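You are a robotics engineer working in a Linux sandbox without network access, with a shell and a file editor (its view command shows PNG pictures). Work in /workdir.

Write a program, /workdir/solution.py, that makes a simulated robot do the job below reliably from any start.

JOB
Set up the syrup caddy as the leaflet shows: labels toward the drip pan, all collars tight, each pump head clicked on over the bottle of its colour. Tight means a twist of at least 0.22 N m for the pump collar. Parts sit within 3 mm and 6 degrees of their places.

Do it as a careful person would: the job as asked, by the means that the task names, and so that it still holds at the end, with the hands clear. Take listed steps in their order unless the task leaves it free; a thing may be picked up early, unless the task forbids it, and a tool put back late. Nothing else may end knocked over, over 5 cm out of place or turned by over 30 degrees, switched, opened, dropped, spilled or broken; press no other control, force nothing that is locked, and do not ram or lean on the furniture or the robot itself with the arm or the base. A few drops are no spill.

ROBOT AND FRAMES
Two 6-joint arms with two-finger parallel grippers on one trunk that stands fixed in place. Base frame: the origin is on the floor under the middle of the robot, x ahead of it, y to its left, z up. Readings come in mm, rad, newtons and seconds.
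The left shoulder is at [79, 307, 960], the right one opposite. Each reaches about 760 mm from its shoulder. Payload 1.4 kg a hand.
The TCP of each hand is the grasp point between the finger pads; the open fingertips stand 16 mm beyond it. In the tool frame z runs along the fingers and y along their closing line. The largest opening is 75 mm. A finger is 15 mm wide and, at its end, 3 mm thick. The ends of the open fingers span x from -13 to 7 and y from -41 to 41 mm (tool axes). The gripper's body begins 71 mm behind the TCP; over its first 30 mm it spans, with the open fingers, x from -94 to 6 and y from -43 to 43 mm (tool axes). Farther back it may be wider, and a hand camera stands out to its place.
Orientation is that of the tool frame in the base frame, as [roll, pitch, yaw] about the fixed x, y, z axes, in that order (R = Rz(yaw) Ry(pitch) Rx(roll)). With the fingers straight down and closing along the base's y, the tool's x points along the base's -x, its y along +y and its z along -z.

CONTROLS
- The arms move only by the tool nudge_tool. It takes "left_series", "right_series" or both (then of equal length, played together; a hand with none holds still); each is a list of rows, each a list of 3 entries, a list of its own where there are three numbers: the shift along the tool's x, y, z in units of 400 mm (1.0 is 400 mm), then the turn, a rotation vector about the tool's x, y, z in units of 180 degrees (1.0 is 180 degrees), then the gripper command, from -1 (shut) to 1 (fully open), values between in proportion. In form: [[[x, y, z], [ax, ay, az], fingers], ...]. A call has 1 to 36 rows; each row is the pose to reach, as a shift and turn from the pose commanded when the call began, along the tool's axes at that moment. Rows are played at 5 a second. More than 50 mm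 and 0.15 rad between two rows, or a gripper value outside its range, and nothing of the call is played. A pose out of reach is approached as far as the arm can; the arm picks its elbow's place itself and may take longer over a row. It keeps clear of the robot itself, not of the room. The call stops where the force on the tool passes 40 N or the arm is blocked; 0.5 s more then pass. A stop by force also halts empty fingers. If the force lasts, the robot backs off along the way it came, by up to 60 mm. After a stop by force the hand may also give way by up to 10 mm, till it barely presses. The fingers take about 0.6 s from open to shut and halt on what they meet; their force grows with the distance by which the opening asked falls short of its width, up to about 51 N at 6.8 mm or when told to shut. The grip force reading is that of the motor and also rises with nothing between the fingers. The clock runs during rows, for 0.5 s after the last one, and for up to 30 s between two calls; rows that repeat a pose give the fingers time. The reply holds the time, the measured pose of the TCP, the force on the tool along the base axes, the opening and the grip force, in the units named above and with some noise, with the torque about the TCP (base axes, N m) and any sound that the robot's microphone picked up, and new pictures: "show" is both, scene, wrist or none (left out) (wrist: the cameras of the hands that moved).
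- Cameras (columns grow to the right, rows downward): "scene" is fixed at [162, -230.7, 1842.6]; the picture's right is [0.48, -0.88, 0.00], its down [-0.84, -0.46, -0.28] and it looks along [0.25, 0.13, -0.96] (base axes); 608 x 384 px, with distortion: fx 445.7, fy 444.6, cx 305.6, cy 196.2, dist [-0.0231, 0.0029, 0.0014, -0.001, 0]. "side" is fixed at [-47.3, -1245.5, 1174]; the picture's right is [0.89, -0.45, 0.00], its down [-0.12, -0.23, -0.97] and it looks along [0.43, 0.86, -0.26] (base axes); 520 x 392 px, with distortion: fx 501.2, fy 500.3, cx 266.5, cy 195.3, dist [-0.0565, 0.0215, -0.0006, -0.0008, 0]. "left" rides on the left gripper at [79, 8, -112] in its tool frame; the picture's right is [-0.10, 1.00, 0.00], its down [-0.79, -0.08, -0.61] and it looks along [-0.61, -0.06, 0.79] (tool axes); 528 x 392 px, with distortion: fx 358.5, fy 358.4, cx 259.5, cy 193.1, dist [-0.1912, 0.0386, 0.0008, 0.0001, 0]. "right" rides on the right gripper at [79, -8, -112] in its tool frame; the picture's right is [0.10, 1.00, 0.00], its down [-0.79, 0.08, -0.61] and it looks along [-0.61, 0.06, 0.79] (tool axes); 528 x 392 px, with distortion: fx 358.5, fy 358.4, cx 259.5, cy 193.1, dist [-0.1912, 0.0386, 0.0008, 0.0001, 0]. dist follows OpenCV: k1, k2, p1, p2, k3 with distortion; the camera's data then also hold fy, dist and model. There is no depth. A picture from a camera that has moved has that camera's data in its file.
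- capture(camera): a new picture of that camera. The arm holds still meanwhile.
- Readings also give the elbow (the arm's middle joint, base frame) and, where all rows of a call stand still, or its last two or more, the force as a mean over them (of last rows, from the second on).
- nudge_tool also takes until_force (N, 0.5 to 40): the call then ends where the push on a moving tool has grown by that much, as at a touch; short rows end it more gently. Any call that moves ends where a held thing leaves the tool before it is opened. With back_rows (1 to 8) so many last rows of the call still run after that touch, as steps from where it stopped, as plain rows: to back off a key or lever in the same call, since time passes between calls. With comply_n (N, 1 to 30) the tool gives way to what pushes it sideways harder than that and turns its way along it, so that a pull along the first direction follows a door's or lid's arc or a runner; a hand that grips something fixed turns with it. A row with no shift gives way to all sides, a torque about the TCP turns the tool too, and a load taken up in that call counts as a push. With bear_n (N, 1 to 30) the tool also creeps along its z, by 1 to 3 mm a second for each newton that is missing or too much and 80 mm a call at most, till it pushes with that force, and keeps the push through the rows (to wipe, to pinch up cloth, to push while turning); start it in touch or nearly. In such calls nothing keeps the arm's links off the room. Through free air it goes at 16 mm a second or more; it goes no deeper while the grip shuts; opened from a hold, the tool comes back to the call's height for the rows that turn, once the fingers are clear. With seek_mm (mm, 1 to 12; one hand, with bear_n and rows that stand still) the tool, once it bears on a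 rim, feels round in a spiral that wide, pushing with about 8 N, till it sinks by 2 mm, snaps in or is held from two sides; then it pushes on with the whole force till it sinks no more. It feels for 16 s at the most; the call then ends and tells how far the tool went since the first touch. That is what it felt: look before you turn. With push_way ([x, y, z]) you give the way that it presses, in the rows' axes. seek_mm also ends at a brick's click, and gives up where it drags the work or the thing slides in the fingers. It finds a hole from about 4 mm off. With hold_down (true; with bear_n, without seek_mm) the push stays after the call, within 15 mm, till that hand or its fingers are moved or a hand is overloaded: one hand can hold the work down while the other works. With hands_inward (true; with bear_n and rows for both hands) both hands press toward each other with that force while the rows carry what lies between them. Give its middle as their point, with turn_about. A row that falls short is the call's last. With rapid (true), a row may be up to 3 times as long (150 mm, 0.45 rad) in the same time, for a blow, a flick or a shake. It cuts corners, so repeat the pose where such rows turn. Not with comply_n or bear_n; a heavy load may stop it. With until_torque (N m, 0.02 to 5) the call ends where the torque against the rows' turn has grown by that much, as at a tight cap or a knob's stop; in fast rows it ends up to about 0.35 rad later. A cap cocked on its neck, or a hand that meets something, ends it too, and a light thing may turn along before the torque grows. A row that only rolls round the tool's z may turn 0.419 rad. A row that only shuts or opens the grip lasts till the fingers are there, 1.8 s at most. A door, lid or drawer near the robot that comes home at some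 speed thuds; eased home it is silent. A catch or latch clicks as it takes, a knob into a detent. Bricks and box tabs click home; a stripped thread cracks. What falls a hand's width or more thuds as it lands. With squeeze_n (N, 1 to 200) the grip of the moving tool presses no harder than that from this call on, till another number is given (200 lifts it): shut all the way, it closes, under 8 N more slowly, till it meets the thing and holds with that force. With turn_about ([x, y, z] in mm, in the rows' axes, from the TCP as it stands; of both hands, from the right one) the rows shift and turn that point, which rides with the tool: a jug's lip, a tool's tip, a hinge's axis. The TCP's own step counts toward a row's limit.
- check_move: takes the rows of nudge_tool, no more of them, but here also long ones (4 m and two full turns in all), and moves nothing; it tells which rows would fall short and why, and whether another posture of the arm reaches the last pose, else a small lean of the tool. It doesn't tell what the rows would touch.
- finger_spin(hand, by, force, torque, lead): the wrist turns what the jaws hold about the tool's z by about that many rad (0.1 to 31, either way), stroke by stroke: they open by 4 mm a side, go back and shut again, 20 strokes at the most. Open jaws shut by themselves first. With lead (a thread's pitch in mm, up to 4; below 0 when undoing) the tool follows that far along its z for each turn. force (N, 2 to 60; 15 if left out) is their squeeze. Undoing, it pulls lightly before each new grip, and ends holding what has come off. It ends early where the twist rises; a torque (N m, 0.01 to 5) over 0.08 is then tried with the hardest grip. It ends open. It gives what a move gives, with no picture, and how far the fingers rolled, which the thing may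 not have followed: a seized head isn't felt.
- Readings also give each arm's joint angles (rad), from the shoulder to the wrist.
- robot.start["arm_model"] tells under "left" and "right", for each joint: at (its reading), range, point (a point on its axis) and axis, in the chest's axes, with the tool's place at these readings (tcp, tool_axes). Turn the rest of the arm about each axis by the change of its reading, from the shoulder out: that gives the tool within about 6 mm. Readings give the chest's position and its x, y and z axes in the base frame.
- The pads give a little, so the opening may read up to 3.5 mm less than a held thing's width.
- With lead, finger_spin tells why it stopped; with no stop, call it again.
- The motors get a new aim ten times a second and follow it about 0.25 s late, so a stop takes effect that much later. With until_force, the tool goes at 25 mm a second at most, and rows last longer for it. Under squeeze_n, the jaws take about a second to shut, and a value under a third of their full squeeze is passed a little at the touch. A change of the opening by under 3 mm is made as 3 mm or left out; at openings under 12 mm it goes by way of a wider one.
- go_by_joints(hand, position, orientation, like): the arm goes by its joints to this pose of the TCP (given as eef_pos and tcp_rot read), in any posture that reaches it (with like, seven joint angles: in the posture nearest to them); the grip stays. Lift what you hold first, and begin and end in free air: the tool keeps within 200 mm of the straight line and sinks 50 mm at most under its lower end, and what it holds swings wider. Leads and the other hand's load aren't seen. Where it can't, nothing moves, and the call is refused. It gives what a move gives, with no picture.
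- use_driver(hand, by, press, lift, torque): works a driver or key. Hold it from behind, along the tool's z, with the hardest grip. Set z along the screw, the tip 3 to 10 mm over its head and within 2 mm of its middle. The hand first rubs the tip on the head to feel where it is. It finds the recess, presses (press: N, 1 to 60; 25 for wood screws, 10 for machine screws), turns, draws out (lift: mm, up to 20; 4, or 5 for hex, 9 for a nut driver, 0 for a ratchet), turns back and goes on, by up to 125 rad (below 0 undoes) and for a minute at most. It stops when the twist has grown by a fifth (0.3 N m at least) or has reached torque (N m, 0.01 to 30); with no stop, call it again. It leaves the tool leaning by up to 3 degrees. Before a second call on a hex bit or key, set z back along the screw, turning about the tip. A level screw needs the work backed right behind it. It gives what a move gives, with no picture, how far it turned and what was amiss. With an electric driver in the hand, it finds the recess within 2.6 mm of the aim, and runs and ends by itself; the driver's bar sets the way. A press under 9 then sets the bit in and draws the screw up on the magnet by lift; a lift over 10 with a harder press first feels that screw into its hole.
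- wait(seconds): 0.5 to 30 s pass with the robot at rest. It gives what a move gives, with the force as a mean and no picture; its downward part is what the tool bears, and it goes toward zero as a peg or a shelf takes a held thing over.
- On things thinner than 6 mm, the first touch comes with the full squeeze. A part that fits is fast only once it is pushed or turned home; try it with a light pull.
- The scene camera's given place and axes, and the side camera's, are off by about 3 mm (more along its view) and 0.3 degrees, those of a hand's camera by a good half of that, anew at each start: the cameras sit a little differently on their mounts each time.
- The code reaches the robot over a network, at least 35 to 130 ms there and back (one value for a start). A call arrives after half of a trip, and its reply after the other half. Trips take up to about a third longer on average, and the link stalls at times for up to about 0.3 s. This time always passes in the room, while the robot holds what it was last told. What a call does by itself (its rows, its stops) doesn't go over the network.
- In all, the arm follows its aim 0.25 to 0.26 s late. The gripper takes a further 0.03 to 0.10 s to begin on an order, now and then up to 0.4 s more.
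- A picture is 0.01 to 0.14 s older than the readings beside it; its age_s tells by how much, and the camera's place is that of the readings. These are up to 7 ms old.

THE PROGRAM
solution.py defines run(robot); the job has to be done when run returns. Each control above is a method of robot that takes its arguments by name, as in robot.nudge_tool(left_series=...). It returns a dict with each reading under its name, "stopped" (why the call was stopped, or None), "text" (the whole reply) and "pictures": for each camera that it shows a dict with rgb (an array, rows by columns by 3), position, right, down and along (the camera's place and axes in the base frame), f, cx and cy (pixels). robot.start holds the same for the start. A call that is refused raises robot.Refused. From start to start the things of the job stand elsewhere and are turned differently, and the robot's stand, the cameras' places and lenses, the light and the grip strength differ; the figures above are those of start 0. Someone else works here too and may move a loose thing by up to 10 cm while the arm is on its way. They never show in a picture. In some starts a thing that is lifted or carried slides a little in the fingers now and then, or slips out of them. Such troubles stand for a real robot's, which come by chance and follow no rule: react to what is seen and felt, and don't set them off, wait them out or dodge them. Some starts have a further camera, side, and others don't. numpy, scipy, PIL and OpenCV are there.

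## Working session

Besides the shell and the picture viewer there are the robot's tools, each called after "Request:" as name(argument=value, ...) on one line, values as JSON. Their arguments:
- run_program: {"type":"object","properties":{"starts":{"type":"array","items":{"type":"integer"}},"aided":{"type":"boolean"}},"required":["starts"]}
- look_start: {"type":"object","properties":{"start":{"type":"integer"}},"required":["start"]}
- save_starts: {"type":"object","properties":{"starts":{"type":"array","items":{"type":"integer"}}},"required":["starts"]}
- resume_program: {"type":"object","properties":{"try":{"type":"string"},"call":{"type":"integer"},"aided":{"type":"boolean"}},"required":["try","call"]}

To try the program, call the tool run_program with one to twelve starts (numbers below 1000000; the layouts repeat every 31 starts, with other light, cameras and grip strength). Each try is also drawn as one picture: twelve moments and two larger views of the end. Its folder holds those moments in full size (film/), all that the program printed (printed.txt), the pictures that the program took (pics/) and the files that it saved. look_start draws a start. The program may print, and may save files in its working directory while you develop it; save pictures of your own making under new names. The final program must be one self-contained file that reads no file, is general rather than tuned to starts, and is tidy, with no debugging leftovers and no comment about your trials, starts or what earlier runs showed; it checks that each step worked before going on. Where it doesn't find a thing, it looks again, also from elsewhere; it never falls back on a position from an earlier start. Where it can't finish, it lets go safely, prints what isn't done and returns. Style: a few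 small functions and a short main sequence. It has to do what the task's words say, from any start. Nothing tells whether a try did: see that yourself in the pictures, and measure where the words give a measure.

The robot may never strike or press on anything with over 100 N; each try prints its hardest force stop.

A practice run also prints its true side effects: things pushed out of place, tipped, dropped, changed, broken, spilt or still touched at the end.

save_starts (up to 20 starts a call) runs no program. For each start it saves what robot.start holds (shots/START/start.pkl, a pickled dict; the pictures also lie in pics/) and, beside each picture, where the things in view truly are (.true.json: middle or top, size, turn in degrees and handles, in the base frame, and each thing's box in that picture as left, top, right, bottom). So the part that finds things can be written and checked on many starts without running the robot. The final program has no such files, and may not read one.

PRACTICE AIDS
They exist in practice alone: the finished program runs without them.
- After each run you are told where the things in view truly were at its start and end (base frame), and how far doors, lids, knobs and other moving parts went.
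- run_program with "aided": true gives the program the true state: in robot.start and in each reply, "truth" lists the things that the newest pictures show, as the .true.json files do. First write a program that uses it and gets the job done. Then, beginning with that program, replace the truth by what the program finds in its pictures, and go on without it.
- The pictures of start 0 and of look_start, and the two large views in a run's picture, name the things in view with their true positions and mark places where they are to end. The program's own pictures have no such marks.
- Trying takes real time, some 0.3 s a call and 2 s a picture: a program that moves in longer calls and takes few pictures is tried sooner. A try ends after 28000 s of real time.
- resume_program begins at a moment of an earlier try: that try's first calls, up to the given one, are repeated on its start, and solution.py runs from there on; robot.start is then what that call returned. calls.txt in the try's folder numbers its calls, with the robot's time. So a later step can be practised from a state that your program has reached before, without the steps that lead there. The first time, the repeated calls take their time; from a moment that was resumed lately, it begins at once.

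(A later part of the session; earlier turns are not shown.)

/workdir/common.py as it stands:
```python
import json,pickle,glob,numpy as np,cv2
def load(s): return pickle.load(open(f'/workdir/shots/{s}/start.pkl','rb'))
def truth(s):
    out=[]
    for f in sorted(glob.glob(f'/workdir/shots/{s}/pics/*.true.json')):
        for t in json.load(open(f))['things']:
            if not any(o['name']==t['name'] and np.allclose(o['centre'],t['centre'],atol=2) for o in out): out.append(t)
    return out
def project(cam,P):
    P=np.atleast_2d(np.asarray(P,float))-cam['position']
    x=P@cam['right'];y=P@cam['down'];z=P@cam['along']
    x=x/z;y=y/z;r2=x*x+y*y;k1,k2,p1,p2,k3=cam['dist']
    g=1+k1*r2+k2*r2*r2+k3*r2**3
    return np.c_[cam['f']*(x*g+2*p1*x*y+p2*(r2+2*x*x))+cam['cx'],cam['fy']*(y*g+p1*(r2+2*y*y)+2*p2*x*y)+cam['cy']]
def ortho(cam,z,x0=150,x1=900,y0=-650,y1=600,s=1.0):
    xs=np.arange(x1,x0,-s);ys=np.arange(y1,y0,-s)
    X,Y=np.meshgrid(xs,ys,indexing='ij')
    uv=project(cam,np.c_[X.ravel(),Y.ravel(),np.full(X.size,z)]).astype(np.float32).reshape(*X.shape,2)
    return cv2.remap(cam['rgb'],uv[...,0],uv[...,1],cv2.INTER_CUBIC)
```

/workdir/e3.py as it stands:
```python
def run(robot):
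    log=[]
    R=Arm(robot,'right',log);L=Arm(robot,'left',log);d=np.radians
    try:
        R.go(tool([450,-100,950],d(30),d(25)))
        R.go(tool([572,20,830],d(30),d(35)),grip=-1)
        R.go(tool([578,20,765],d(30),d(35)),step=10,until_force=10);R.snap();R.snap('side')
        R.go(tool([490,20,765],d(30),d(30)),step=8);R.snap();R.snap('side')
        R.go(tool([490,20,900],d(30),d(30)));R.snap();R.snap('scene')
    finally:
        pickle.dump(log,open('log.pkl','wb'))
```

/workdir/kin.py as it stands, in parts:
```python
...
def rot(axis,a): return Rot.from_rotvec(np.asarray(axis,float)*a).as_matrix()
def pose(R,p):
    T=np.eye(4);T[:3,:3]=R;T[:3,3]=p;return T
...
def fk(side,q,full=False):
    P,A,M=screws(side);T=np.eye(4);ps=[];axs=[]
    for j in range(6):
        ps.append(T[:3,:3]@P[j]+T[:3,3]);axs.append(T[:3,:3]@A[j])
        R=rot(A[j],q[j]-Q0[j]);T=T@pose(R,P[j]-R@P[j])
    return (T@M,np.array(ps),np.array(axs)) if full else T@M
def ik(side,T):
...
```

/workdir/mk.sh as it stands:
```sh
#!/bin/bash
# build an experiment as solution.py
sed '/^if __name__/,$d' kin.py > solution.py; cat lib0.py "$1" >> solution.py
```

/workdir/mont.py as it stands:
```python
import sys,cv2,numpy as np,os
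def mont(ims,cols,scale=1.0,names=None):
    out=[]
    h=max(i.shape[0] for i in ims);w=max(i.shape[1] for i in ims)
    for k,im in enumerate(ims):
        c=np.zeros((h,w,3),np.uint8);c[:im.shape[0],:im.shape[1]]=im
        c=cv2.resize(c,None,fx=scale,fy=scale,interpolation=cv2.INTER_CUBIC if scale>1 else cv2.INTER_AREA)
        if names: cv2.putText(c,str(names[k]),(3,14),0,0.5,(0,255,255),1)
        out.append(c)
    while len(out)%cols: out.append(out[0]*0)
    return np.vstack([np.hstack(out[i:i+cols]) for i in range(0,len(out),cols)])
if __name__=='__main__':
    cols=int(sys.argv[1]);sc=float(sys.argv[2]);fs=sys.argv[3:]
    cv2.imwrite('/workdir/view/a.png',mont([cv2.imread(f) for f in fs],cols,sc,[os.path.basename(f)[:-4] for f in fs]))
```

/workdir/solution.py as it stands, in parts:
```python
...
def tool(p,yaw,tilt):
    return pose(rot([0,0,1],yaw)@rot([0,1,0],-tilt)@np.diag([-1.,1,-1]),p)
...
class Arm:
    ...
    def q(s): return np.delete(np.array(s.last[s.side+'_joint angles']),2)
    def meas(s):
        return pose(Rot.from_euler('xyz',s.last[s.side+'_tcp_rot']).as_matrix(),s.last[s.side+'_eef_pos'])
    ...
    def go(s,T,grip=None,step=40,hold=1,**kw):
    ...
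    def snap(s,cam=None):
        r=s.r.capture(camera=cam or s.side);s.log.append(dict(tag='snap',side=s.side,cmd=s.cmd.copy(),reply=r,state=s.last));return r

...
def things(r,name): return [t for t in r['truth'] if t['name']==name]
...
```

View /workdir/view/a.png

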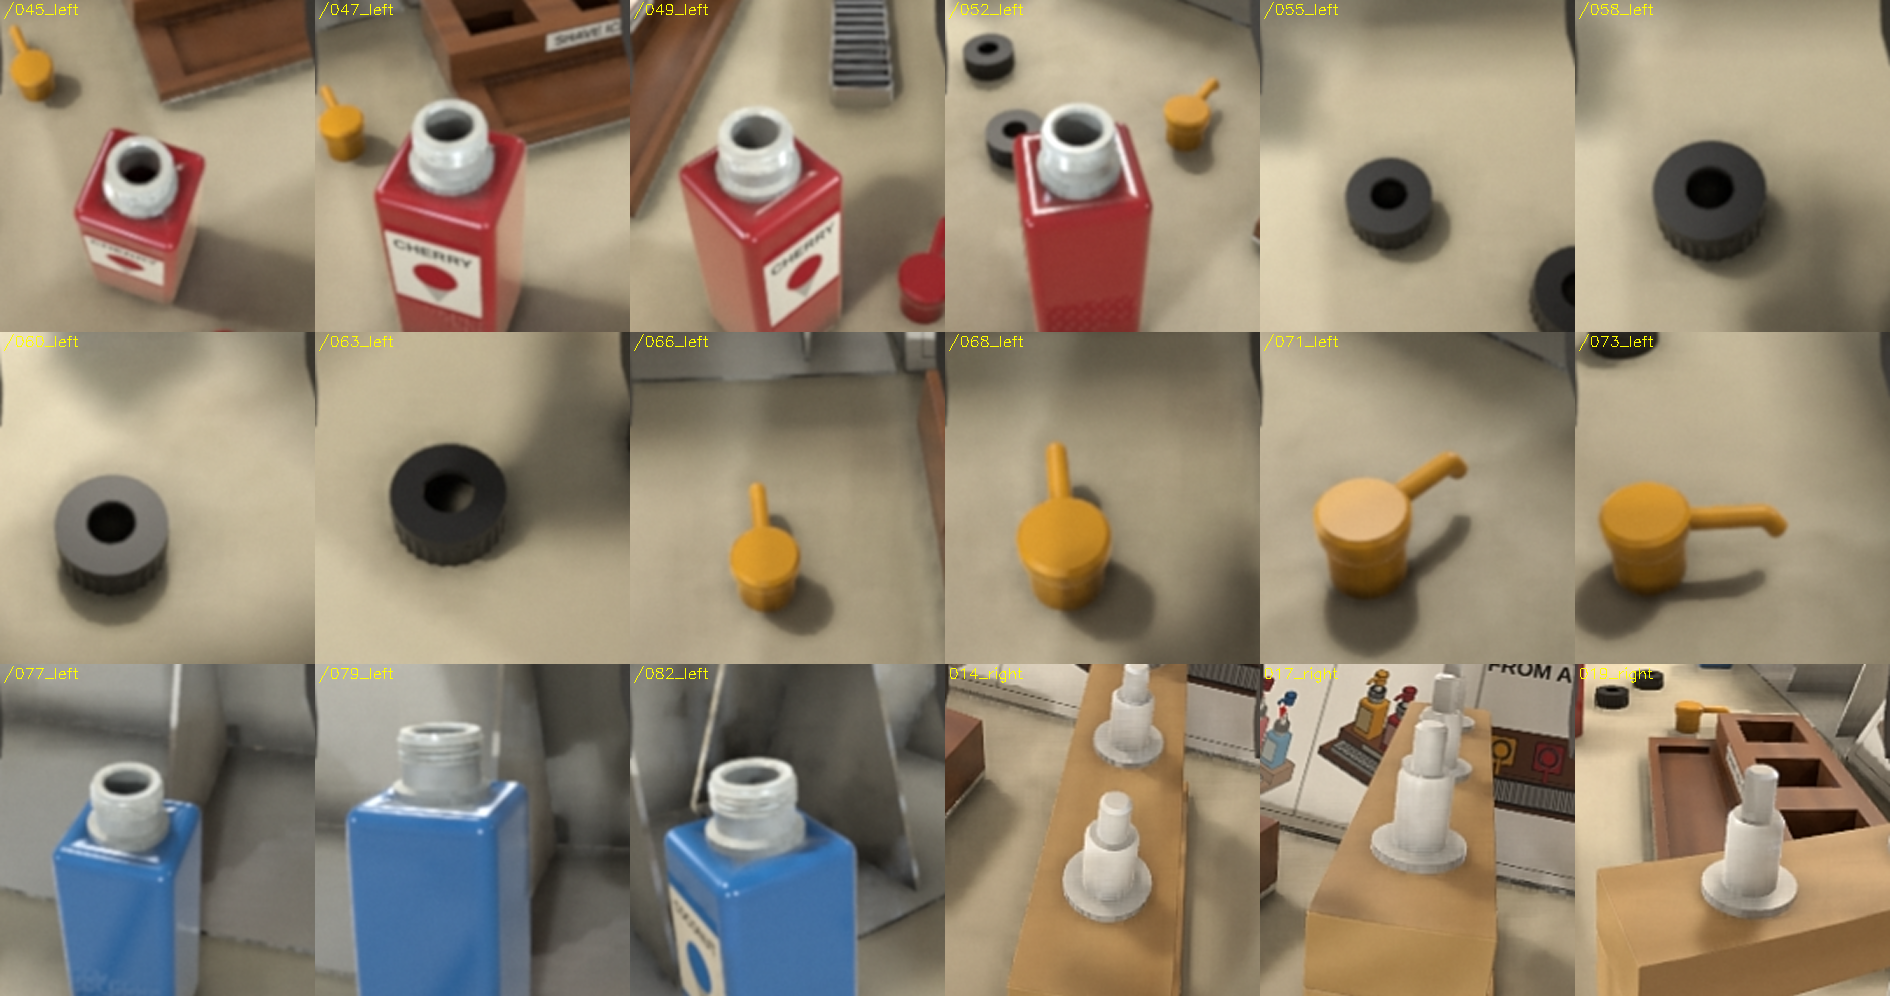

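Request:
run_program(starts=[10])

```text
start 10: the program ran to its end; ended at 13 s after 11 calls; force stops 0; side effects: none; picture: runs/006_start10/film.png
truly, at the start (base frame, mm): syrup caddy middle [539.0, 25.0, 761.0], turned -95.0 degrees; yellow syrup bottle middle [330.0, 349.0, 803.0], turned 61.0 degrees; syrup pump middle [466.0, -205.0, 819.0], turned -80.0 degrees; red syrup bottle middle [401.0, 195.0, 803.0], turned -132.0 degrees; syrup pump middle [525.0, -195.0, 819.0], turned -80.0 degrees; blue syrup bottle middle [608.0, 469.0, 803.0], turned 180.0 degrees; syrup pump middle [584.0, -184.0, 819.0], turned -80.0 degrees; steel drip pan middle [372.0, -53.0, 749.0], turned -87.0 degrees; pump collar middle [508.0, 362.0, 748.0], turned 64.0 degrees; yellow pump head middle [545.0, 219.0, 752.0], turned 93.0 degrees; pump collar middle [333.0, 276.0, 748.0], turned 40.0 degrees; red pump head middle [328.0, 167.0, 752.0], turned -17.0 degrees; pump collar middle [463.0, 294.0, 748.0], turned 61.0 degrees; blue pump head middle [372.0, 442.0, 752.0], turned -90.0 degrees; white welcome box right lid wing middle [395.0, 612.0, 741.0], turned to 0.0 degrees (shut 90.0, open 0.0); white welcome box lid flap middle [495.0, 509.0, 741.0], turned to 0.0 degrees (shut 90.0, open 0.0)
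truly, at the end (base frame, mm): syrup caddy middle [539.0, 25.0, 761.0], turned -95.0 degrees; yellow syrup bottle middle [330.0, 349.0, 803.0], turned 61.0 degrees; syrup pump middle [466.0, -205.0, 819.0], turned -80.0 degrees; red syrup bottle middle [401.0, 195.0, 803.0], turned -132.0 degrees; syrup pump middle [525.0, -195.0, 819.0], turned -80.0 degrees; blue syrup bottle middle [608.0, 469.0, 803.0], turned 180.0 degrees; syrup pump middle [584.0, -184.0, 819.0], turned -80.0 degrees; steel drip pan middle [372.0, -53.0, 749.0], turned -87.0 degrees; pump collar middle [508.0, 362.0, 748.0], turned 64.0 degrees; yellow pump head middle [545.0, 219.0, 752.0], turned 93.0 degrees; pump collar middle [333.0, 276.0, 748.0], turned 40.0 degrees; red pump head middle [328.0, 167.0, 752.0], turned -17.0 degrees; pump collar middle [463.0, 294.0, 748.0], turned 61.0 degrees; blue pump head middle [372.0, 442.0, 752.0], turned -90.0 degrees; pump rack middle [525.0, -195.0, 796.0], turned 10.0 degrees; syrup caddy leaflet middle [754.0, -75.0, 873.0], turned -90.0 degrees
truly, parts that move: white welcome box right lid wing turns from 90 (shut) to 0 (open) degrees: 0 at the start, 0 to 0 on the way, 0 at the end; white welcome box lid flap turns from 90 (shut) to 0 (open) degrees: 0 at the start, 0 to 0 on the way, 0 at the end
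go right t 2.8 cmd [ 450. -100.  950.] err [-5.4 -0.5  1.8] [0.27 0.64 0.43] F [-1.7, -1.1, -1.3] M [0.02, 0.03, 0.04] w 74.9 0.1
go right t 4.7 cmd [572.  20. 830.] err [-2.3 -2.2  5.5] [0.43 0.24 0.35] F [-3.1, -2.0, 0.2] M [0.01, 0.03, 0.02] w 0.0 42.4
STOP stopped in row 7 (right hand): the force on the tool changed by as much as was asked; the commanded pose now lies on the row's line, as far along as the tool got
go right t 7.9 cmd [578.  20. 765.] err [-4.6  0.2 32.1] [0.18 0.69 0.35] F [-1.9, -0.5, 0.9] M [0.0, 0.03, 0.05] w 0.0 41.4
go right t 11.0 cmd [490.  20. 765.] err [ 1.3 -2.5 24.5] [-1.02 -0.48 -0.47] F [1.8, 1.2, -0.5] M [-0.03, -0.06, -0.03] w 0.0 41.5
go right t 12.7 cmd [490.  20. 900.] err [-1.6 -3.8 18.4] [-1.6   0.7  -0.41] F [-0.7, -0.5, -1.1] M [-0.02, -0.02, -0.02] w 0.0 41.8
```

```bash
cd /workdir; python3 - <<'E'
import cv2,glob
from mont import mont
fs=sorted(glob.glob('runs/006_start10/pics/*.png'))[4:8]
print(fs)
ims=[cv2.imread(f) for f in fs]
ims=[i if 'side' not in f else cv2.resize(i[100:296,130:394],None,fx=2,fy=2,interpolation=cv2.INTER_CUBIC) for i,f in zip(ims,fs)]
cv2.imwrite('view/a.png',mont(ims,4,0.9,[f[-13:-4] for f in fs]))
E
```

```text
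['runs/006_start10/pics/005_right.png', 'runs/006_start10/pics/006_side.png', 'runs/006_start10/pics/008_right.png', 'runs/006_start10/pics/009_side.png']
```

View /workdir/view/a.png

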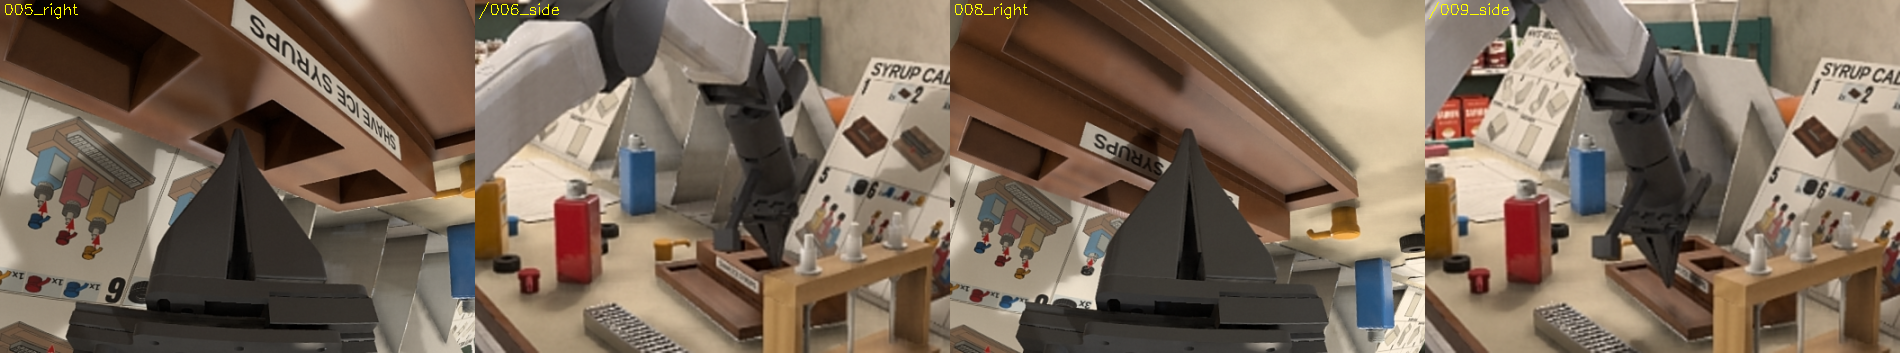

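```bash
cd /workdir; sed -i 's/,until_force=10//; s/578,20,765/576,20,768/; s/490,20,765/480,20,772/; s/490,20,900/485,20,900/' e3.py; ./mk.sh e3.py
```

```text
(no output)
```

Request:
run_program(starts=[10], aided=true)

```text
start 10: the program ran to its end; ended at 12 s after 11 calls; force stops 0; side effects: none; picture: runs/007_start10/film.png
truly, at the start (base frame, mm): syrup caddy middle [539.0, 25.0, 761.0], turned -95.0 degrees; yellow syrup bottle middle [330.0, 349.0, 803.0], turned 61.0 degrees; syrup pump middle [466.0, -205.0, 819.0], turned -80.0 degrees; red syrup bottle middle [401.0, 195.0, 803.0], turned -132.0 degrees; syrup pump middle [525.0, -195.0, 819.0], turned -80.0 degrees; blue syrup bottle middle [608.0, 469.0, 803.0], turned 180.0 degrees; syrup pump middle [584.0, -184.0, 819.0], turned -80.0 degrees; steel drip pan middle [372.0, -53.0, 749.0], turned -87.0 degrees; pump collar middle [508.0, 362.0, 748.0], turned 64.0 degrees; yellow pump head middle [545.0, 219.0, 752.0], turned 93.0 degrees; pump collar middle [333.0, 276.0, 748.0], turned 40.0 degrees; red pump head middle [328.0, 167.0, 752.0], turned -17.0 degrees; pump collar middle [463.0, 294.0, 748.0], turned 61.0 degrees; blue pump head middle [372.0, 442.0, 752.0], turned -90.0 degrees; white welcome box right lid wing middle [395.0, 612.0, 741.0], turned to 0.0 degrees (shut 90.0, open 0.0); white welcome box lid flap middle [495.0, 509.0, 741.0], turned to 0.0 degrees (shut 90.0, open 0.0)
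truly, at the end (base frame, mm): syrup caddy middle [530.0, 24.0, 761.0], turned -96.0 degrees; yellow syrup bottle middle [330.0, 349.0, 803.0], turned 61.0 degrees; syrup pump middle [466.0, -205.0, 819.0], turned -80.0 degrees; red syrup bottle middle [401.0, 195.0, 803.0], turned -132.0 degrees; syrup pump middle [525.0, -195.0, 819.0], turned -80.0 degrees; blue syrup bottle middle [608.0, 469.0, 803.0], turned 180.0 degrees; syrup pump middle [584.0, -184.0, 819.0], turned -80.0 degrees; steel drip pan middle [372.0, -53.0, 749.0], turned -87.0 degrees; pump collar middle [508.0, 362.0, 748.0], turned 64.0 degrees; yellow pump head middle [545.0, 219.0, 752.0], turned 93.0 degrees; pump collar middle [333.0, 276.0, 748.0], turned 40.0 degrees; red pump head middle [328.0, 167.0, 752.0], turned -17.0 degrees; pump collar middle [463.0, 294.0, 748.0], turned 61.0 degrees; blue pump head middle [372.0, 442.0, 752.0], turned -90.0 degrees; pump rack middle [525.0, -195.0, 796.0], turned 10.0 degrees; syrup caddy leaflet middle [754.0, -75.0, 873.0], turned -90.0 degrees
truly, parts that move: white welcome box right lid wing turns from 90 (shut) to 0 (open) degrees: 0 at the start, 0 to 0 on the way, 0 at the end; white welcome box lid flap turns from 90 (shut) to 0 (open) degrees: 0 at the start, 0 to 0 on the way, 0 at the end
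go right t 2.8 cmd [ 450. -100.  950.] err [-3.6 -0.6  3.1] [0.1  0.41 0.13] F [-1.4, -1.2, -1.1] M [0.03, 0.04, 0.05] w 74.9 0.1
go right t 4.8 cmd [572.  20. 830.] err [-0.4 -1.8  7.2] [ 0.61 -0.25  0.17] F [2.2, 1.6, 0.6] M [-0.02, 0.07, -0.03] w 0.0 42.4
go right t 7.0 cmd [576.  20. 768.] err [ 0.6  1.5 28.8] [ 0.69 -0.4   0.06] F [-8.2, -4.0, 7.8] M [0.03, -0.06, 0.03] w 0.0 41.4
go right t 10.5 cmd [480.  20. 772.] err [51.2  1.5 24. ] [ 3.   -9.9  -2.88] F [9.3, 0.4, 0.0] M [0.04, -0.05, 0.02] w 0.0 41.4
go right t 12.2 cmd [485.  20. 900.] err [  1.   -2.5 -10.1] [-1.25  0.1   0.1 ] F [-0.5, -0.2, -0.8] M [-0.02, -0.02, -0.01] w 0.0 41.8
```

```bash
cd /workdir; cat > t2.py <<'E'
from common import *
from kin import *
np.set_printoptions(precision=1,suppress=True,linewidth=190)
for run in ('005_start10','007_start10'):
  log=pickle.load(open(f'runs/{run}/log.pkl','rb'))
  prev={}
  n=0
  for e in log:
    if e['tag']!='go': continue
    side=e['side'];r=e['reply'];q=np.delete(r[side+'_joint angles'],2);qc=ik(side,e['cmd'])
    M=pose(Rot.from_euler('xyz',r[side+'_tcp_rot']).as_matrix(),r[side+'_eef_pos'])
    T,P,A=fk(side,q,True)
    tau=np.array([A[j]@(np.cross((T[:3,3]-P[j])/1000,r[side+'_ft_force'])+r[side+'_moment']) for j in range(6)])
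    n+=1
    if side in prev and (n<26): print(side[0],'dq',(q-prev[side])*1000,'err',(qc-q)*1000,'tau',np.array2string(tau,precision=2),np.abs(ik(side,M)-q).max().round(4))
    prev[side]=q
E
python3 t2.py
```

```text
r dq [  227.   904. -1148.    63.    19.   227.] err [  5.2  21.7 -34.6  15.5  13.8   8.8] tau [ 0.07  0.88  1.22  1.16 -0.04 -0.05] 0.0058
r dq [  23. -651. 1192. -956.   17. -147.] err [  4.5 -16.    8.1 -14.    2.6  -7.5] tau [-0.48 -0.24 -1.09 -0.79  0.18 -0.04] 0.0026
r dq [-110.  225. -356.  366. -441. -904.] err [ -3.3  16.3 -17.6  13.6  -8.2  -8.8] tau [ 0.41  0.51  1.06  0.73 -0.08  0.13] 0.0015
r dq [ 160.  292. -522.  466.  813. 2150.] err [  3.3  18.3 -18.5  15.2   9.9   9.6] tau [-0.66  0.86  1.31  1.05  0.17 -0.18] 0.0019
r dq [   -7.  -555.   579.   -77.  -358. -1031.] err [ -2.5 -15.7   5.2  12.7  -7.4  -1.6] tau [ 0.1  -0.07 -0.45 -0.42 -0.06  0.06] 0.0034
r dq [ -36.  162.  105. -453.  -19. -206.] err [ -5.9  10.2   6.4  -9.2 -12.  -10.1] tau [ 0.29  0.02  0.07  0.06 -0.09  0.06] 0.0023
r dq [  10. -335.  651. -726.   19.   -9.] err [  5.5 -18.3  11.  -10.   12.   -3.6] tau [-0.06 -0.09 -0.57 -0.33  0.02 -0.  ] 0.0015
r dq [ -209.   222.  -396.   609.  -682. -1127.] err [ -4.7  16.5 -20.   16.6  -8.1  -9.7] tau [ 0.69  0.25  0.75  0.49 -0.21  0.11] 0.0025
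r dq [ 230.  -77. -335.  569.  665. 1335.] err [  2.5  12.3 -19.8  13.7   9.6   5.4] tau [-0.29  0.14  0.59  0.47  0.14 -0.06] 0.0016
r dq [ 396.  344. -171.   -9.  -33. -286.] err [ 6.2 12.5 -9.6  6.8 -7.2 -2.9] tau [0.01 0.35 0.8  0.55 0.01 0.  ] 0.0015
r dq [ -16.    5.  192. -248.   38.  659.] err [-3.8 -9.4  6.2 -4.9  8.5  8.4] tau [-0.09  0.36  0.54  0.29  0.03 -0.07] 0.0012
r dq [   84.    80.   -79.    40.   -38. -1286.] err [ 2.8 10.8  7.1  1.7 -7.2 -9.5] tau [-0.05 -0.27 -0.3  -0.14  0.05 -0.03] 0.0017
r dq [  -2. -356.  672. -684.  150.  997.] err [  3.4 -15.1   6.6  -8.9   9.8   5. ] tau [ 0.39  0.1   0.12  0.08 -0.17  0.03] 0.0012
r dq [-212.  -10. -494.  534. -145. -349.] err [-5.9 12.5 -9.1  5.1 -9.3 -8.1] tau [-0.14  0.59  1.05  0.6   0.08 -0.04] 0.0028
r dq [  69.  213. -234.  -52.   -5.  -11.] err [  2.7   9.   -4.2 -10.6  -7.7  -6.1] tau [ 0.25  0.2   1.07  0.97 -0.11  0.02] 0.0035
r dq [  91.  261. -295.   68.  197.  475.] err [ 4.3  6.3  3.1  4.2 10.3  6.1] tau [-0.08  0.58  1.33  1.1  -0.02 -0.09] 0.0049
r dq [-211. -124.  293. -225. -468. -972.] err [ -2.8 -16.1   7.9   6.7  -6.4  -8.2] tau [ 0.15 -0.27 -0.63 -0.46 -0.01 -0.02] 0.0025
r dq [ 145.   -1.  145. -306.  318.  576.] err [ -0.1  15.2   8.  -16.8   7.8   4.8] tau [ 0.04 -0.09  0.19  0.2  -0.03  0.04] 0.001
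r dq [-623. -597.  218. 1007.  -52.  -77.] err [ -9.   -9.4 -11.5   7.4  -2.2  -7. ] tau [-0.13  0.4   0.66  0.12  0.11 -0.04] 0.0014
l dq [  -1. -391.  663. -598.   -5.    0.] err [-2.1 -5.4  5.1 -8.  -9.5 -0.2] tau [ 0.12 -0.06 -0.4  -0.27 -0.05  0.02] 0.0025
l dq [ -154.   138.  -174.   244.  -316. -1179.] err [ -6.8  17.  -15.4  13.  -11.5  -9.4] tau [ 0.23  0.37  0.93  0.56 -0.07  0.09] 0.0015
l dq [ 281.   30.  -31.  -24.  623. 2327.] err [  6.6  15.1 -17.3  12.1  12.3   9.1] tau [-0.46  0.47  1.32  0.86  0.18 -0.21] 0.0012
l dq [ -529.    43.  -285.   396.  -296. -1201.] err [-5.6  1.9 -4.2  5.9 -9.2 -5.6] tau [ 0.06  0.12  0.62  0.47 -0.04  0.04] 0.0011
r dq [  86.  651. -574. -267.   38.   77.] err [  5.4  22.9 -18.8   4.9  10.1   1.8] tau [ 0.09 -0.61 -0.83 -0.59 -0.03  0.05] 0.007
r dq [   2.   71.   28. -103.    2.    0.] err [ -0.5  53.    6.1 -46.1   5.8  -1.4] tau [ 0.6  -3.17 -0.28  1.12 -0.16  0.  ] 0.0061
r dq [  69. -221.  468. -314.  117.   69.] err [ 34.9  -4.7  36.2 139.7 -61.7  21.9] tau [-2.77 -1.34 -2.61 -1.71  0.75 -0.17] 0.0013
r dq [  28. -137. -225.  546.  -51.    6.] err [  0.6 -16.8  -4.3   7.9 -13.8  10.4] tau [ 0.06  0.44  0.39  0.18  0.   -0.  ] 0.0028
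```

```bash
cd /workdir; cat >> common.py <<'E'
def grid(im,x0,y0,x1,y1,k,step=20):
    c=cv2.resize(im[y0:y1,x0:x1],None,fx=k,fy=k,interpolation=cv2.INTER_CUBIC)
    for x in range((x0+step-1)//step*step,x1,step):
        X=int((x-x0+.5)*k);cv2.line(c,(X,0),(X,8),(0,255,255),1);cv2.putText(c,str(x),(X-12,20),0,0.4,(0,255,255),1)
    for y in range((y0+step-1)//step*step,y1,step):
        Y=int((y-y0+.5)*k);cv2.line(c,(0,Y),(8,Y),(0,255,255),1);cv2.putText(c,str(y),(10,Y+4),0,0.4,(0,255,255),1)
    return c
E
python3 -c "
from common import *
a=cv2.imread('runs/005_start10/pics/036_right.png');b=cv2.imread('runs/004_start0/pics/004_right.png')
g=lambda im:(255*(im/255.)**0.6).astype(np.uint8)
cv2.imwrite('view/a.png',np.vstack([grid(g(a),80,0,460,180,4),grid(g(b),80,0,460,160,4)]))
"
```

```text
(no output)
```

View /workdir/view/a.png

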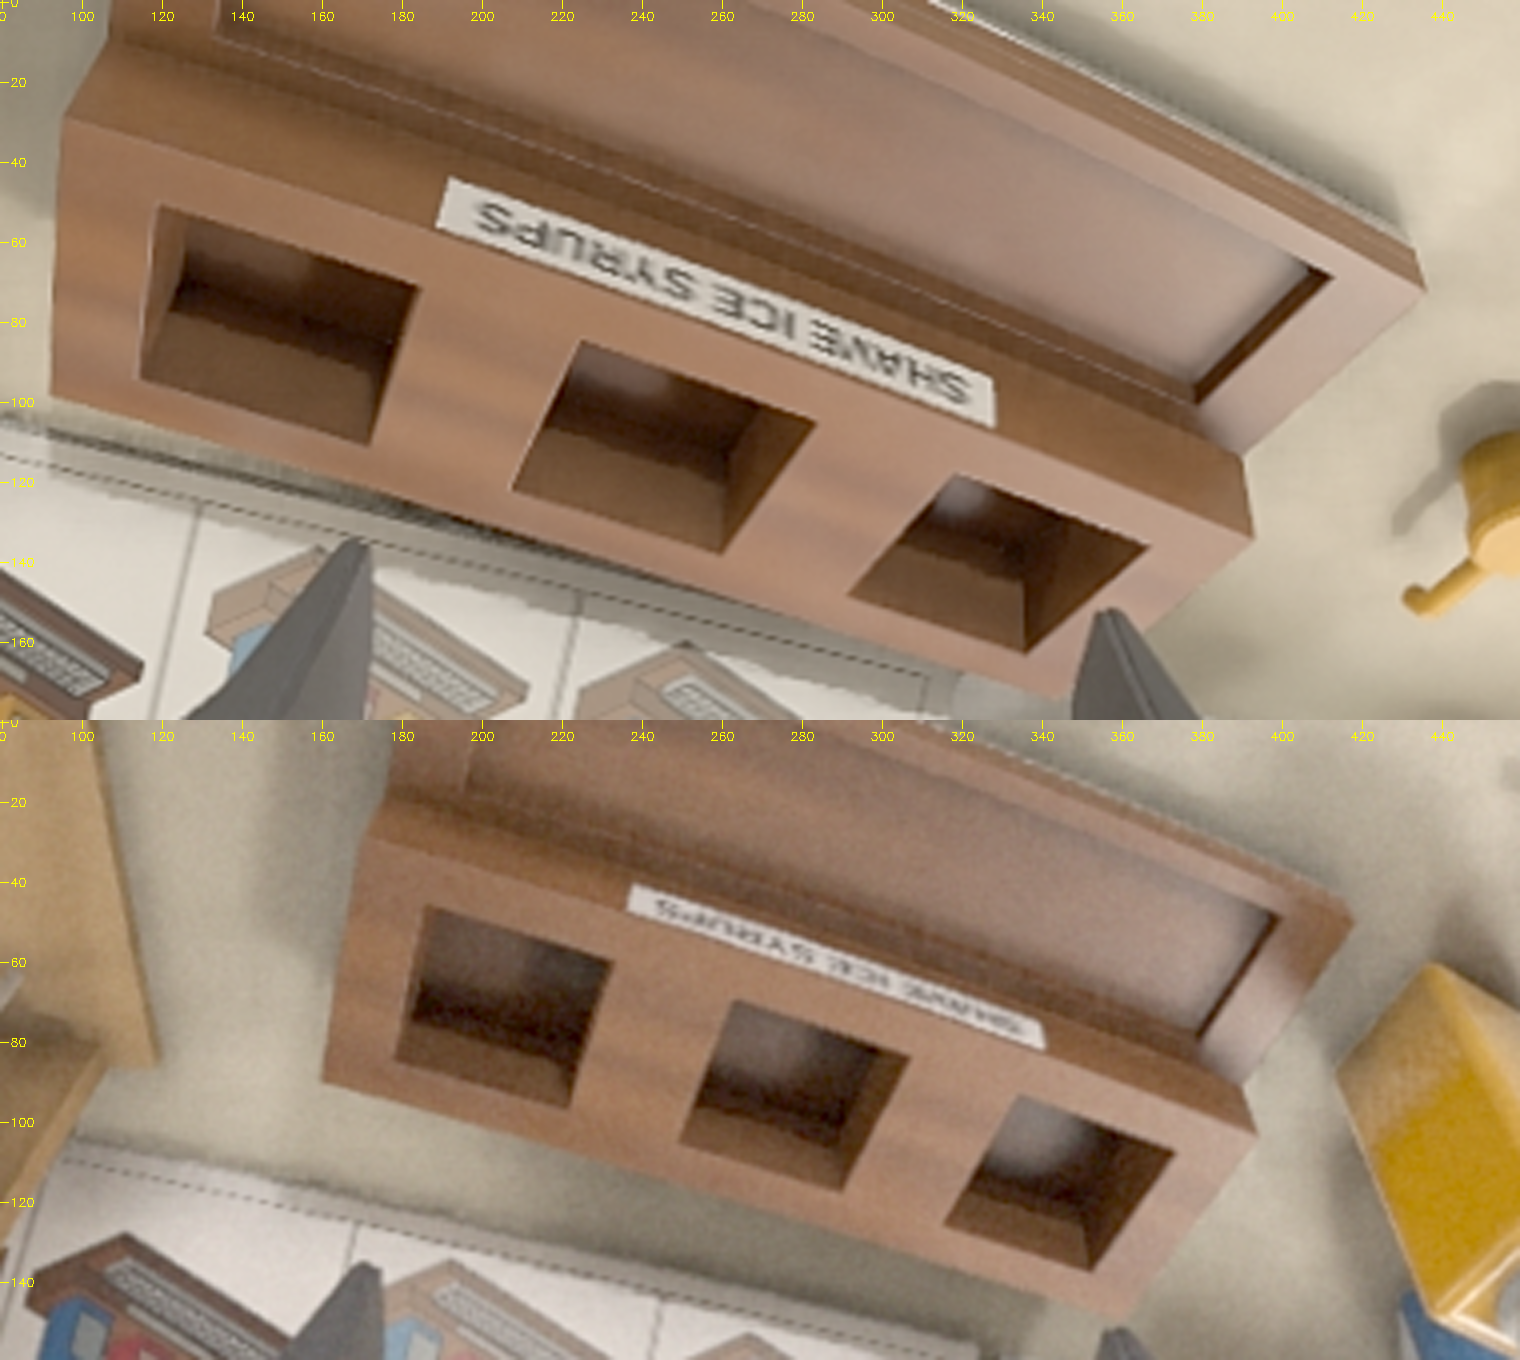

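```bash
cd /workdir; cat > t3.py <<'E'
from common import *
from kin import *
from scipy.optimize import least_squares
np.set_printoptions(precision=2,suppress=True,linewidth=190)
names='yb yf pitch pw pc zt rl r0 r1 zp lw l0 l1'.split()
g0=[65,-3,75,48,31,14,101,-55,-10,4,50,28,40]
def pts(g):
    yb,yf,pitch,pw,pc,zt,rl,r0,r1,zp,lw,l0,l1=g;h=pw/2
    P=dict(fp=(120,yf,42),bp=(120,yb,42),fm=(-120,yf,42),bm=(-120,yb,42),sm=(-120,yf,zt),sp=(120,yf,zt),tm=(-120,-65,zt),tb=(-120,-65,0),rfm=(-rl,r0,zt),rbm=(-rl,r1,zt),rbp=(rl,r1,zt),
      l0=(lw,yf,l0),l1=(-lw,yf,l0),l2=(-lw,yf,l1),l3=(lw,yf,l1),f0=(-h,pc+h,zp),fm_=(-pitch-h,pc+h,zp))
    for k,n in ((1,'p'),(0,'z'),(-1,'m')):
        for i,(a,b) in enumerate(((1,-1),(-1,-1),(-1,1),(1,1))): P[n+str(i)]=(k*pitch+a*h,pc+b*h,42)
    return P
A=dict(fp=(65,115),bp=(50,395),fm=(1254,537),sm=(1243,455),sp=(108,38),tm=(1426,290),tb=(1412,243),rfm=(1334,277),rbm=(1195,403),rbp=(218,33),p0=(158,205),p1=(418,286),p2=(371,446),p3=(139,379),z0=(582,340),z1=(817,423),z2=(723,554),z3=(511,489),m0=(957,473),m1=(1149,547),m2=(1027,654),m3=(846,595),f0=(728,455),fm_=(1022,557),l0=(449,178),l1=(992,379),l2=(996,427),l3=(435,226))
B=dict(fp=(367,835),bp=(322,1081),fm=(1258,1134),bm=(1126,1317),sm=(1243,1088),tm=(1354,923),rfm=(1281,916),rbm=(1198,1040),p0=(427,905),p1=(614,962),p2=(570,1109),p3=(395,1060),z0=(734,999),z1=(911,1056),z2=(843,1192),z3=(680,1141),m0=(1019,1094),m1=(1174,1153),m2=(1092,1272),m3=(944,1224),l0=(632,884),l1=(1040,1021),l2=(1046,1050),l3=(627,911))
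def cam(f):
    c=json.load(open(f));return {k:np.array(v) if isinstance(v,list) else v for k,v in c.items()}
V=[(cam('runs/005_start10/pics/036_right.json'),A,0,(539,25,-95)),(cam('runs/004_start0/pics/004_right.json'),B,720,(529,-218,-92))]
def moved(c,x):
    R=Rot.from_rotvec(x[3:]).as_matrix();d=dict(c);d['position']=c['position']+x[:3]
    for k in('right','down','along'): d[k]=R@c[k]
    return d
def res(x):
    P=pts(x[12:]);out=[]
    for i,(c,O,dy,(cx,cy,a)) in enumerate(V):
        W=np.array([P[k] for k in O])@rot([0,0,1],np.radians(a)).T+[cx,cy,740]
        uv=np.array([(80+u/4-.5,(v-dy)/4-.5) for u,v in O.values()])
        out.append((project(moved(c,x[6*i:6*i+6]),W)-uv).ravel())
    return np.concatenate(out)
r=least_squares(res,np.r_[np.zeros(12),g0]);print(r.fun.std(),np.abs(r.fun).max());print(dict(zip(names,r.x[12:].round(1))))
for i in range(2): print(r.x[6*i:6*i+3],np.degrees(r.x[6*i+3:6*i+6]))
E
python3 t3.py
```

```text
0.46418882259595157 2.7571289183202907
{'yb': np.float64(63.9), 'yf': np.float64(-9.8), 'pitch': np.float64(78.3), 'pw': np.float64(47.5), 'pc': np.float64(27.2), 'zt': np.float64(18.3), 'rl': np.float64(101.1), 'r0': np.float64(-59.0), 'r1': np.float64(-17.3), 'zp': np.float64(13.6), 'lw': np.float64(55.5), 'l0': np.float64(26.7), 'l1': np.float64(39.8)}
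[ 1.61 -8.44 -2.78] [-2.99  0.38  2.6 ]
[ 0.13 -2.53  5.45] [-2.56  1.27  1.47]
```

```bash
cd /workdir; ls -l --time-style=full-iso runs/005_start10/solution.py runs/005_start10/film.png runs/005_start10/log.pkl runs/005_start10/pics/003_right.png| cut -c30-; cat > e3.py <<'E'
K=np.array([80,80,80,10,10,10.])
def run(robot):
    log=[]
    R=Arm(robot,'right',log);L=Arm(robot,'left',log);d=np.radians
    try:
        R.go(tool([450,-100,950],d(30),d(25)))
        R.go(tool([555,18,830],d(10),d(35)),grip=-1)
        R.go(tool([553,20,778],d(10),d(35)),step=10)
        off=np.zeros(6)
        for x in list(range(545,455,-8))+[460]*4:
            qt=ik('right',tool([x,20,780],d(10),d(30)))
            R.go(fk('right',qt+off),step=10)
            off+=0.7*(qt-R.q());print(things(R.last,'syrup caddy')[0]['centre'],R.meas()[:3,3])
        R.snap();R.snap('side')
        R.go(R.meas());R.go(tool([475,20,790],d(10),d(30)));R.go(tool([475,20,900],d(10),d(30)));R.snap();R.snap('scene')
    finally:
        pickle.dump(log,open('log.pkl','wb'))
E
./mk.sh e3.py
```

```text
9962 1970-01-01 00:00:00.000000000 +0000 runs/005_start10/film.png
3735 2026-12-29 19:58:36.573409200 +0000 runs/005_start10/log.pkl
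9197 1970-01-01 00:00:00.000000000 +0000 runs/005_start10/pics/003_right.png
5925 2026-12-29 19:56:59.154155171 +0000 runs/005_start10/solution.py
```

Request:
run_program(starts=[10], aided=true)

```text
start 10: the program ran to its end; ended at 34 s after 26 calls; force stops 0; side effects: none; picture: runs/008_start10/film.png
truly, at the start (base frame, mm): syrup caddy middle [539.0, 25.0, 761.0], turned -95.0 degrees; yellow syrup bottle middle [330.0, 349.0, 803.0], turned 61.0 degrees; syrup pump middle [466.0, -205.0, 819.0], turned -80.0 degrees; red syrup bottle middle [401.0, 195.0, 803.0], turned -132.0 degrees; syrup pump middle [525.0, -195.0, 819.0], turned -80.0 degrees; blue syrup bottle middle [608.0, 469.0, 803.0], turned 180.0 degrees; syrup pump middle [584.0, -184.0, 819.0], turned -80.0 degrees; steel drip pan middle [372.0, -53.0, 749.0], turned -87.0 degrees; pump collar middle [508.0, 362.0, 748.0], turned 64.0 degrees; yellow pump head middle [545.0, 219.0, 752.0], turned 93.0 degrees; pump collar middle [333.0, 276.0, 748.0], turned 40.0 degrees; red pump head middle [328.0, 167.0, 752.0], turned -17.0 degrees; pump collar middle [463.0, 294.0, 748.0], turned 61.0 degrees; blue pump head middle [372.0, 442.0, 752.0], turned -90.0 degrees; white welcome box right lid wing middle [395.0, 612.0, 741.0], turned to 0.0 degrees (shut 90.0, open 0.0); white welcome box lid flap middle [495.0, 509.0, 741.0], turned to 0.0 degrees (shut 90.0, open 0.0)
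truly, at the end (base frame, mm): syrup caddy middle [482.0, 25.0, 761.0], turned -103.0 degrees; yellow syrup bottle middle [330.0, 349.0, 803.0], turned 61.0 degrees; syrup pump middle [466.0, -205.0, 819.0], turned -80.0 degrees; red syrup bottle middle [401.0, 195.0, 803.0], turned -132.0 degrees; syrup pump middle [525.0, -195.0, 819.0], turned -80.0 degrees; blue syrup bottle middle [608.0, 469.0, 803.0], turned 180.0 degrees; syrup pump middle [584.0, -184.0, 819.0], turned -80.0 degrees; steel drip pan middle [371.0, -53.0, 749.0], turned -88.0 degrees; pump collar middle [508.0, 362.0, 748.0], turned 64.0 degrees; yellow pump head middle [545.0, 219.0, 752.0], turned 93.0 degrees; pump collar middle [333.0, 276.0, 748.0], turned 40.0 degrees; red pump head middle [328.0, 167.0, 752.0], turned -17.0 degrees; pump collar middle [463.0, 294.0, 748.0], turned 61.0 degrees; blue pump head middle [372.0, 442.0, 752.0], turned -90.0 degrees; pump rack middle [525.0, -195.0, 796.0], turned 10.0 degrees; syrup caddy leaflet middle [754.0, -75.0, 873.0], turned -90.0 degrees
truly, parts that move: white welcome box right lid wing turns from 90 (shut) to 0 (open) degrees: 0 at the start, 0 to 0 on the way, 0 at the end; white welcome box lid flap turns from 90 (shut) to 0 (open) degrees: 0 at the start, 0 to 0 on the way, 0 at the end
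.0] [520.6  20.2 790.9]
go right t 15.8 cmd [429.8   8.9 755.8] err [77.2 11.7 35.7] [  5.52 -15.66  -3.94] F [11.7, -2.0, 2.2] M [0.05, -0.04, -0.01] w 0.0 41.3
[508.0, 24.0, 761.0] [507.   20.6 791.5]
STOP stopped in row 3 (right hand): the arm was blocked (hand on something outside); the commanded pose is now the measured one
go right t 17.5 cmd [414.3   6.3 749.9] err [97.3 16.2 47.6] [  6.87 -20.28  -5.17] F [-0.6, -0.2, 0.2] M [-0.02, -0.11, -0.06] w 0.0 42.1
[503.0, 24.0, 761.0] [511.6  22.5 797.5]
go right t 18.9 cmd [3.899e+02 7.000e-01 7.437e+02] err [115.8  20.7  51.3] [  7.98 -22.87  -5.46] F [5.1, 0.9, 2.5] M [-0.03, 0.0, 0.02] w 0.0 41.6
[503.0, 24.0, 761.0] [505.7  21.4 795. ]
go right t 20.2 cmd [364.4  -5.1 739.5] err [139.1  26.4  54.8] [  9.89 -26.45  -6.92] F [6.4, 0.2, 3.5] M [0.03, 0.02, 0.1] w 0.0 42.2
[503.0, 24.0, 761.0] [503.5  21.3 794.3]
go right t 21.6 cmd [335.5 -12.7 738. ] err [165.7  34.8  55.8] [ 12.14 -31.48  -8.6 ] F [11.7, 0.5, 2.1] M [0.03, -0.05, 0.1] w 0.0 41.5
[503.0, 24.0, 761.0] [501.2  22.1 793.8]
go right t 23.2 cmd [303.2 -22.8 740.7] err [179.5  46.1  53.5] [ 13.75 -34.95  -9.18] F [14.0, 1.8, 4.6] M [-0.04, 0.0, -0.05] w 0.0 41.7
[487.0, 25.0, 761.0] [482.7  23.3 794.2]
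STOP stopped in row 4 (right hand): the arm was blocked (hand on something outside); the commanded pose is now the measured one
go right t 25.1 cmd [288.  -28.  741.3] err [202.6  54.8  60.3] [ 15.19 -41.06 -10.39] F [0.1, 0.5, -0.5] M [-0.01, -0.1, -0.01] w 0.0 41.6
[482.0, 25.0, 761.0] [490.6  26.8 801.6]
go right t 26.7 cmd [266.5 -36.8 742.7] err [215.1  61.4  55.3] [ 15.92 -42.65 -10.51] F [0.4, -0.6, 0.3] M [0.01, -0.07, -0.01] w 0.0 41.8
[482.0, 25.0, 761.0] [481.6  24.6 798. ]
go right t 27.9 cmd [251.6 -44.4 740.1] err [229.4  69.   57.3] [ 17.09 -45.27 -11.27] F [1.7, -1.7, 3.6] M [-0.02, -0.06, 0.01] w 0.0 41.6
[482.0, 25.0, 761.0] [481.   24.6 797.4]
go right t 29.0 cmd [237.5 -52.4 738.2] err [242.5  76.8  58.2] [ 18.16 -47.41 -11.76] F [0.3, -2.2, 6.2] M [0.0, -0.03, -0.01] w 0.0 41.4
[482.0, 25.0, 761.0] [480.   24.4 796.4]
go right t 31.3 cmd [480.   24.4 796.4] err [112.8  -2.2 155.1] [ 14.1  -36.16  -8.99] F [0.2, -0.5, 0.6] M [0.01, 0.05, 0.02] w 0.0 42.1
go right t 32.3 cmd [475.  20. 790.] err [120.6  -0.8 166.4] [ 14.8  -37.71  -9.77] F [-0.1, -0.2, 0.5] M [-0.01, 0.04, -0.03] w 0.0 41.8
go right t 33.7 cmd [475.  20. 900.] err [ 56.9 -18.9 138.5] [ 14.93 -37.68  -8.99] F [1.0, 0.8, -0.1] M [0.02, -0.02, 0.01] w 0.0 41.8
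```

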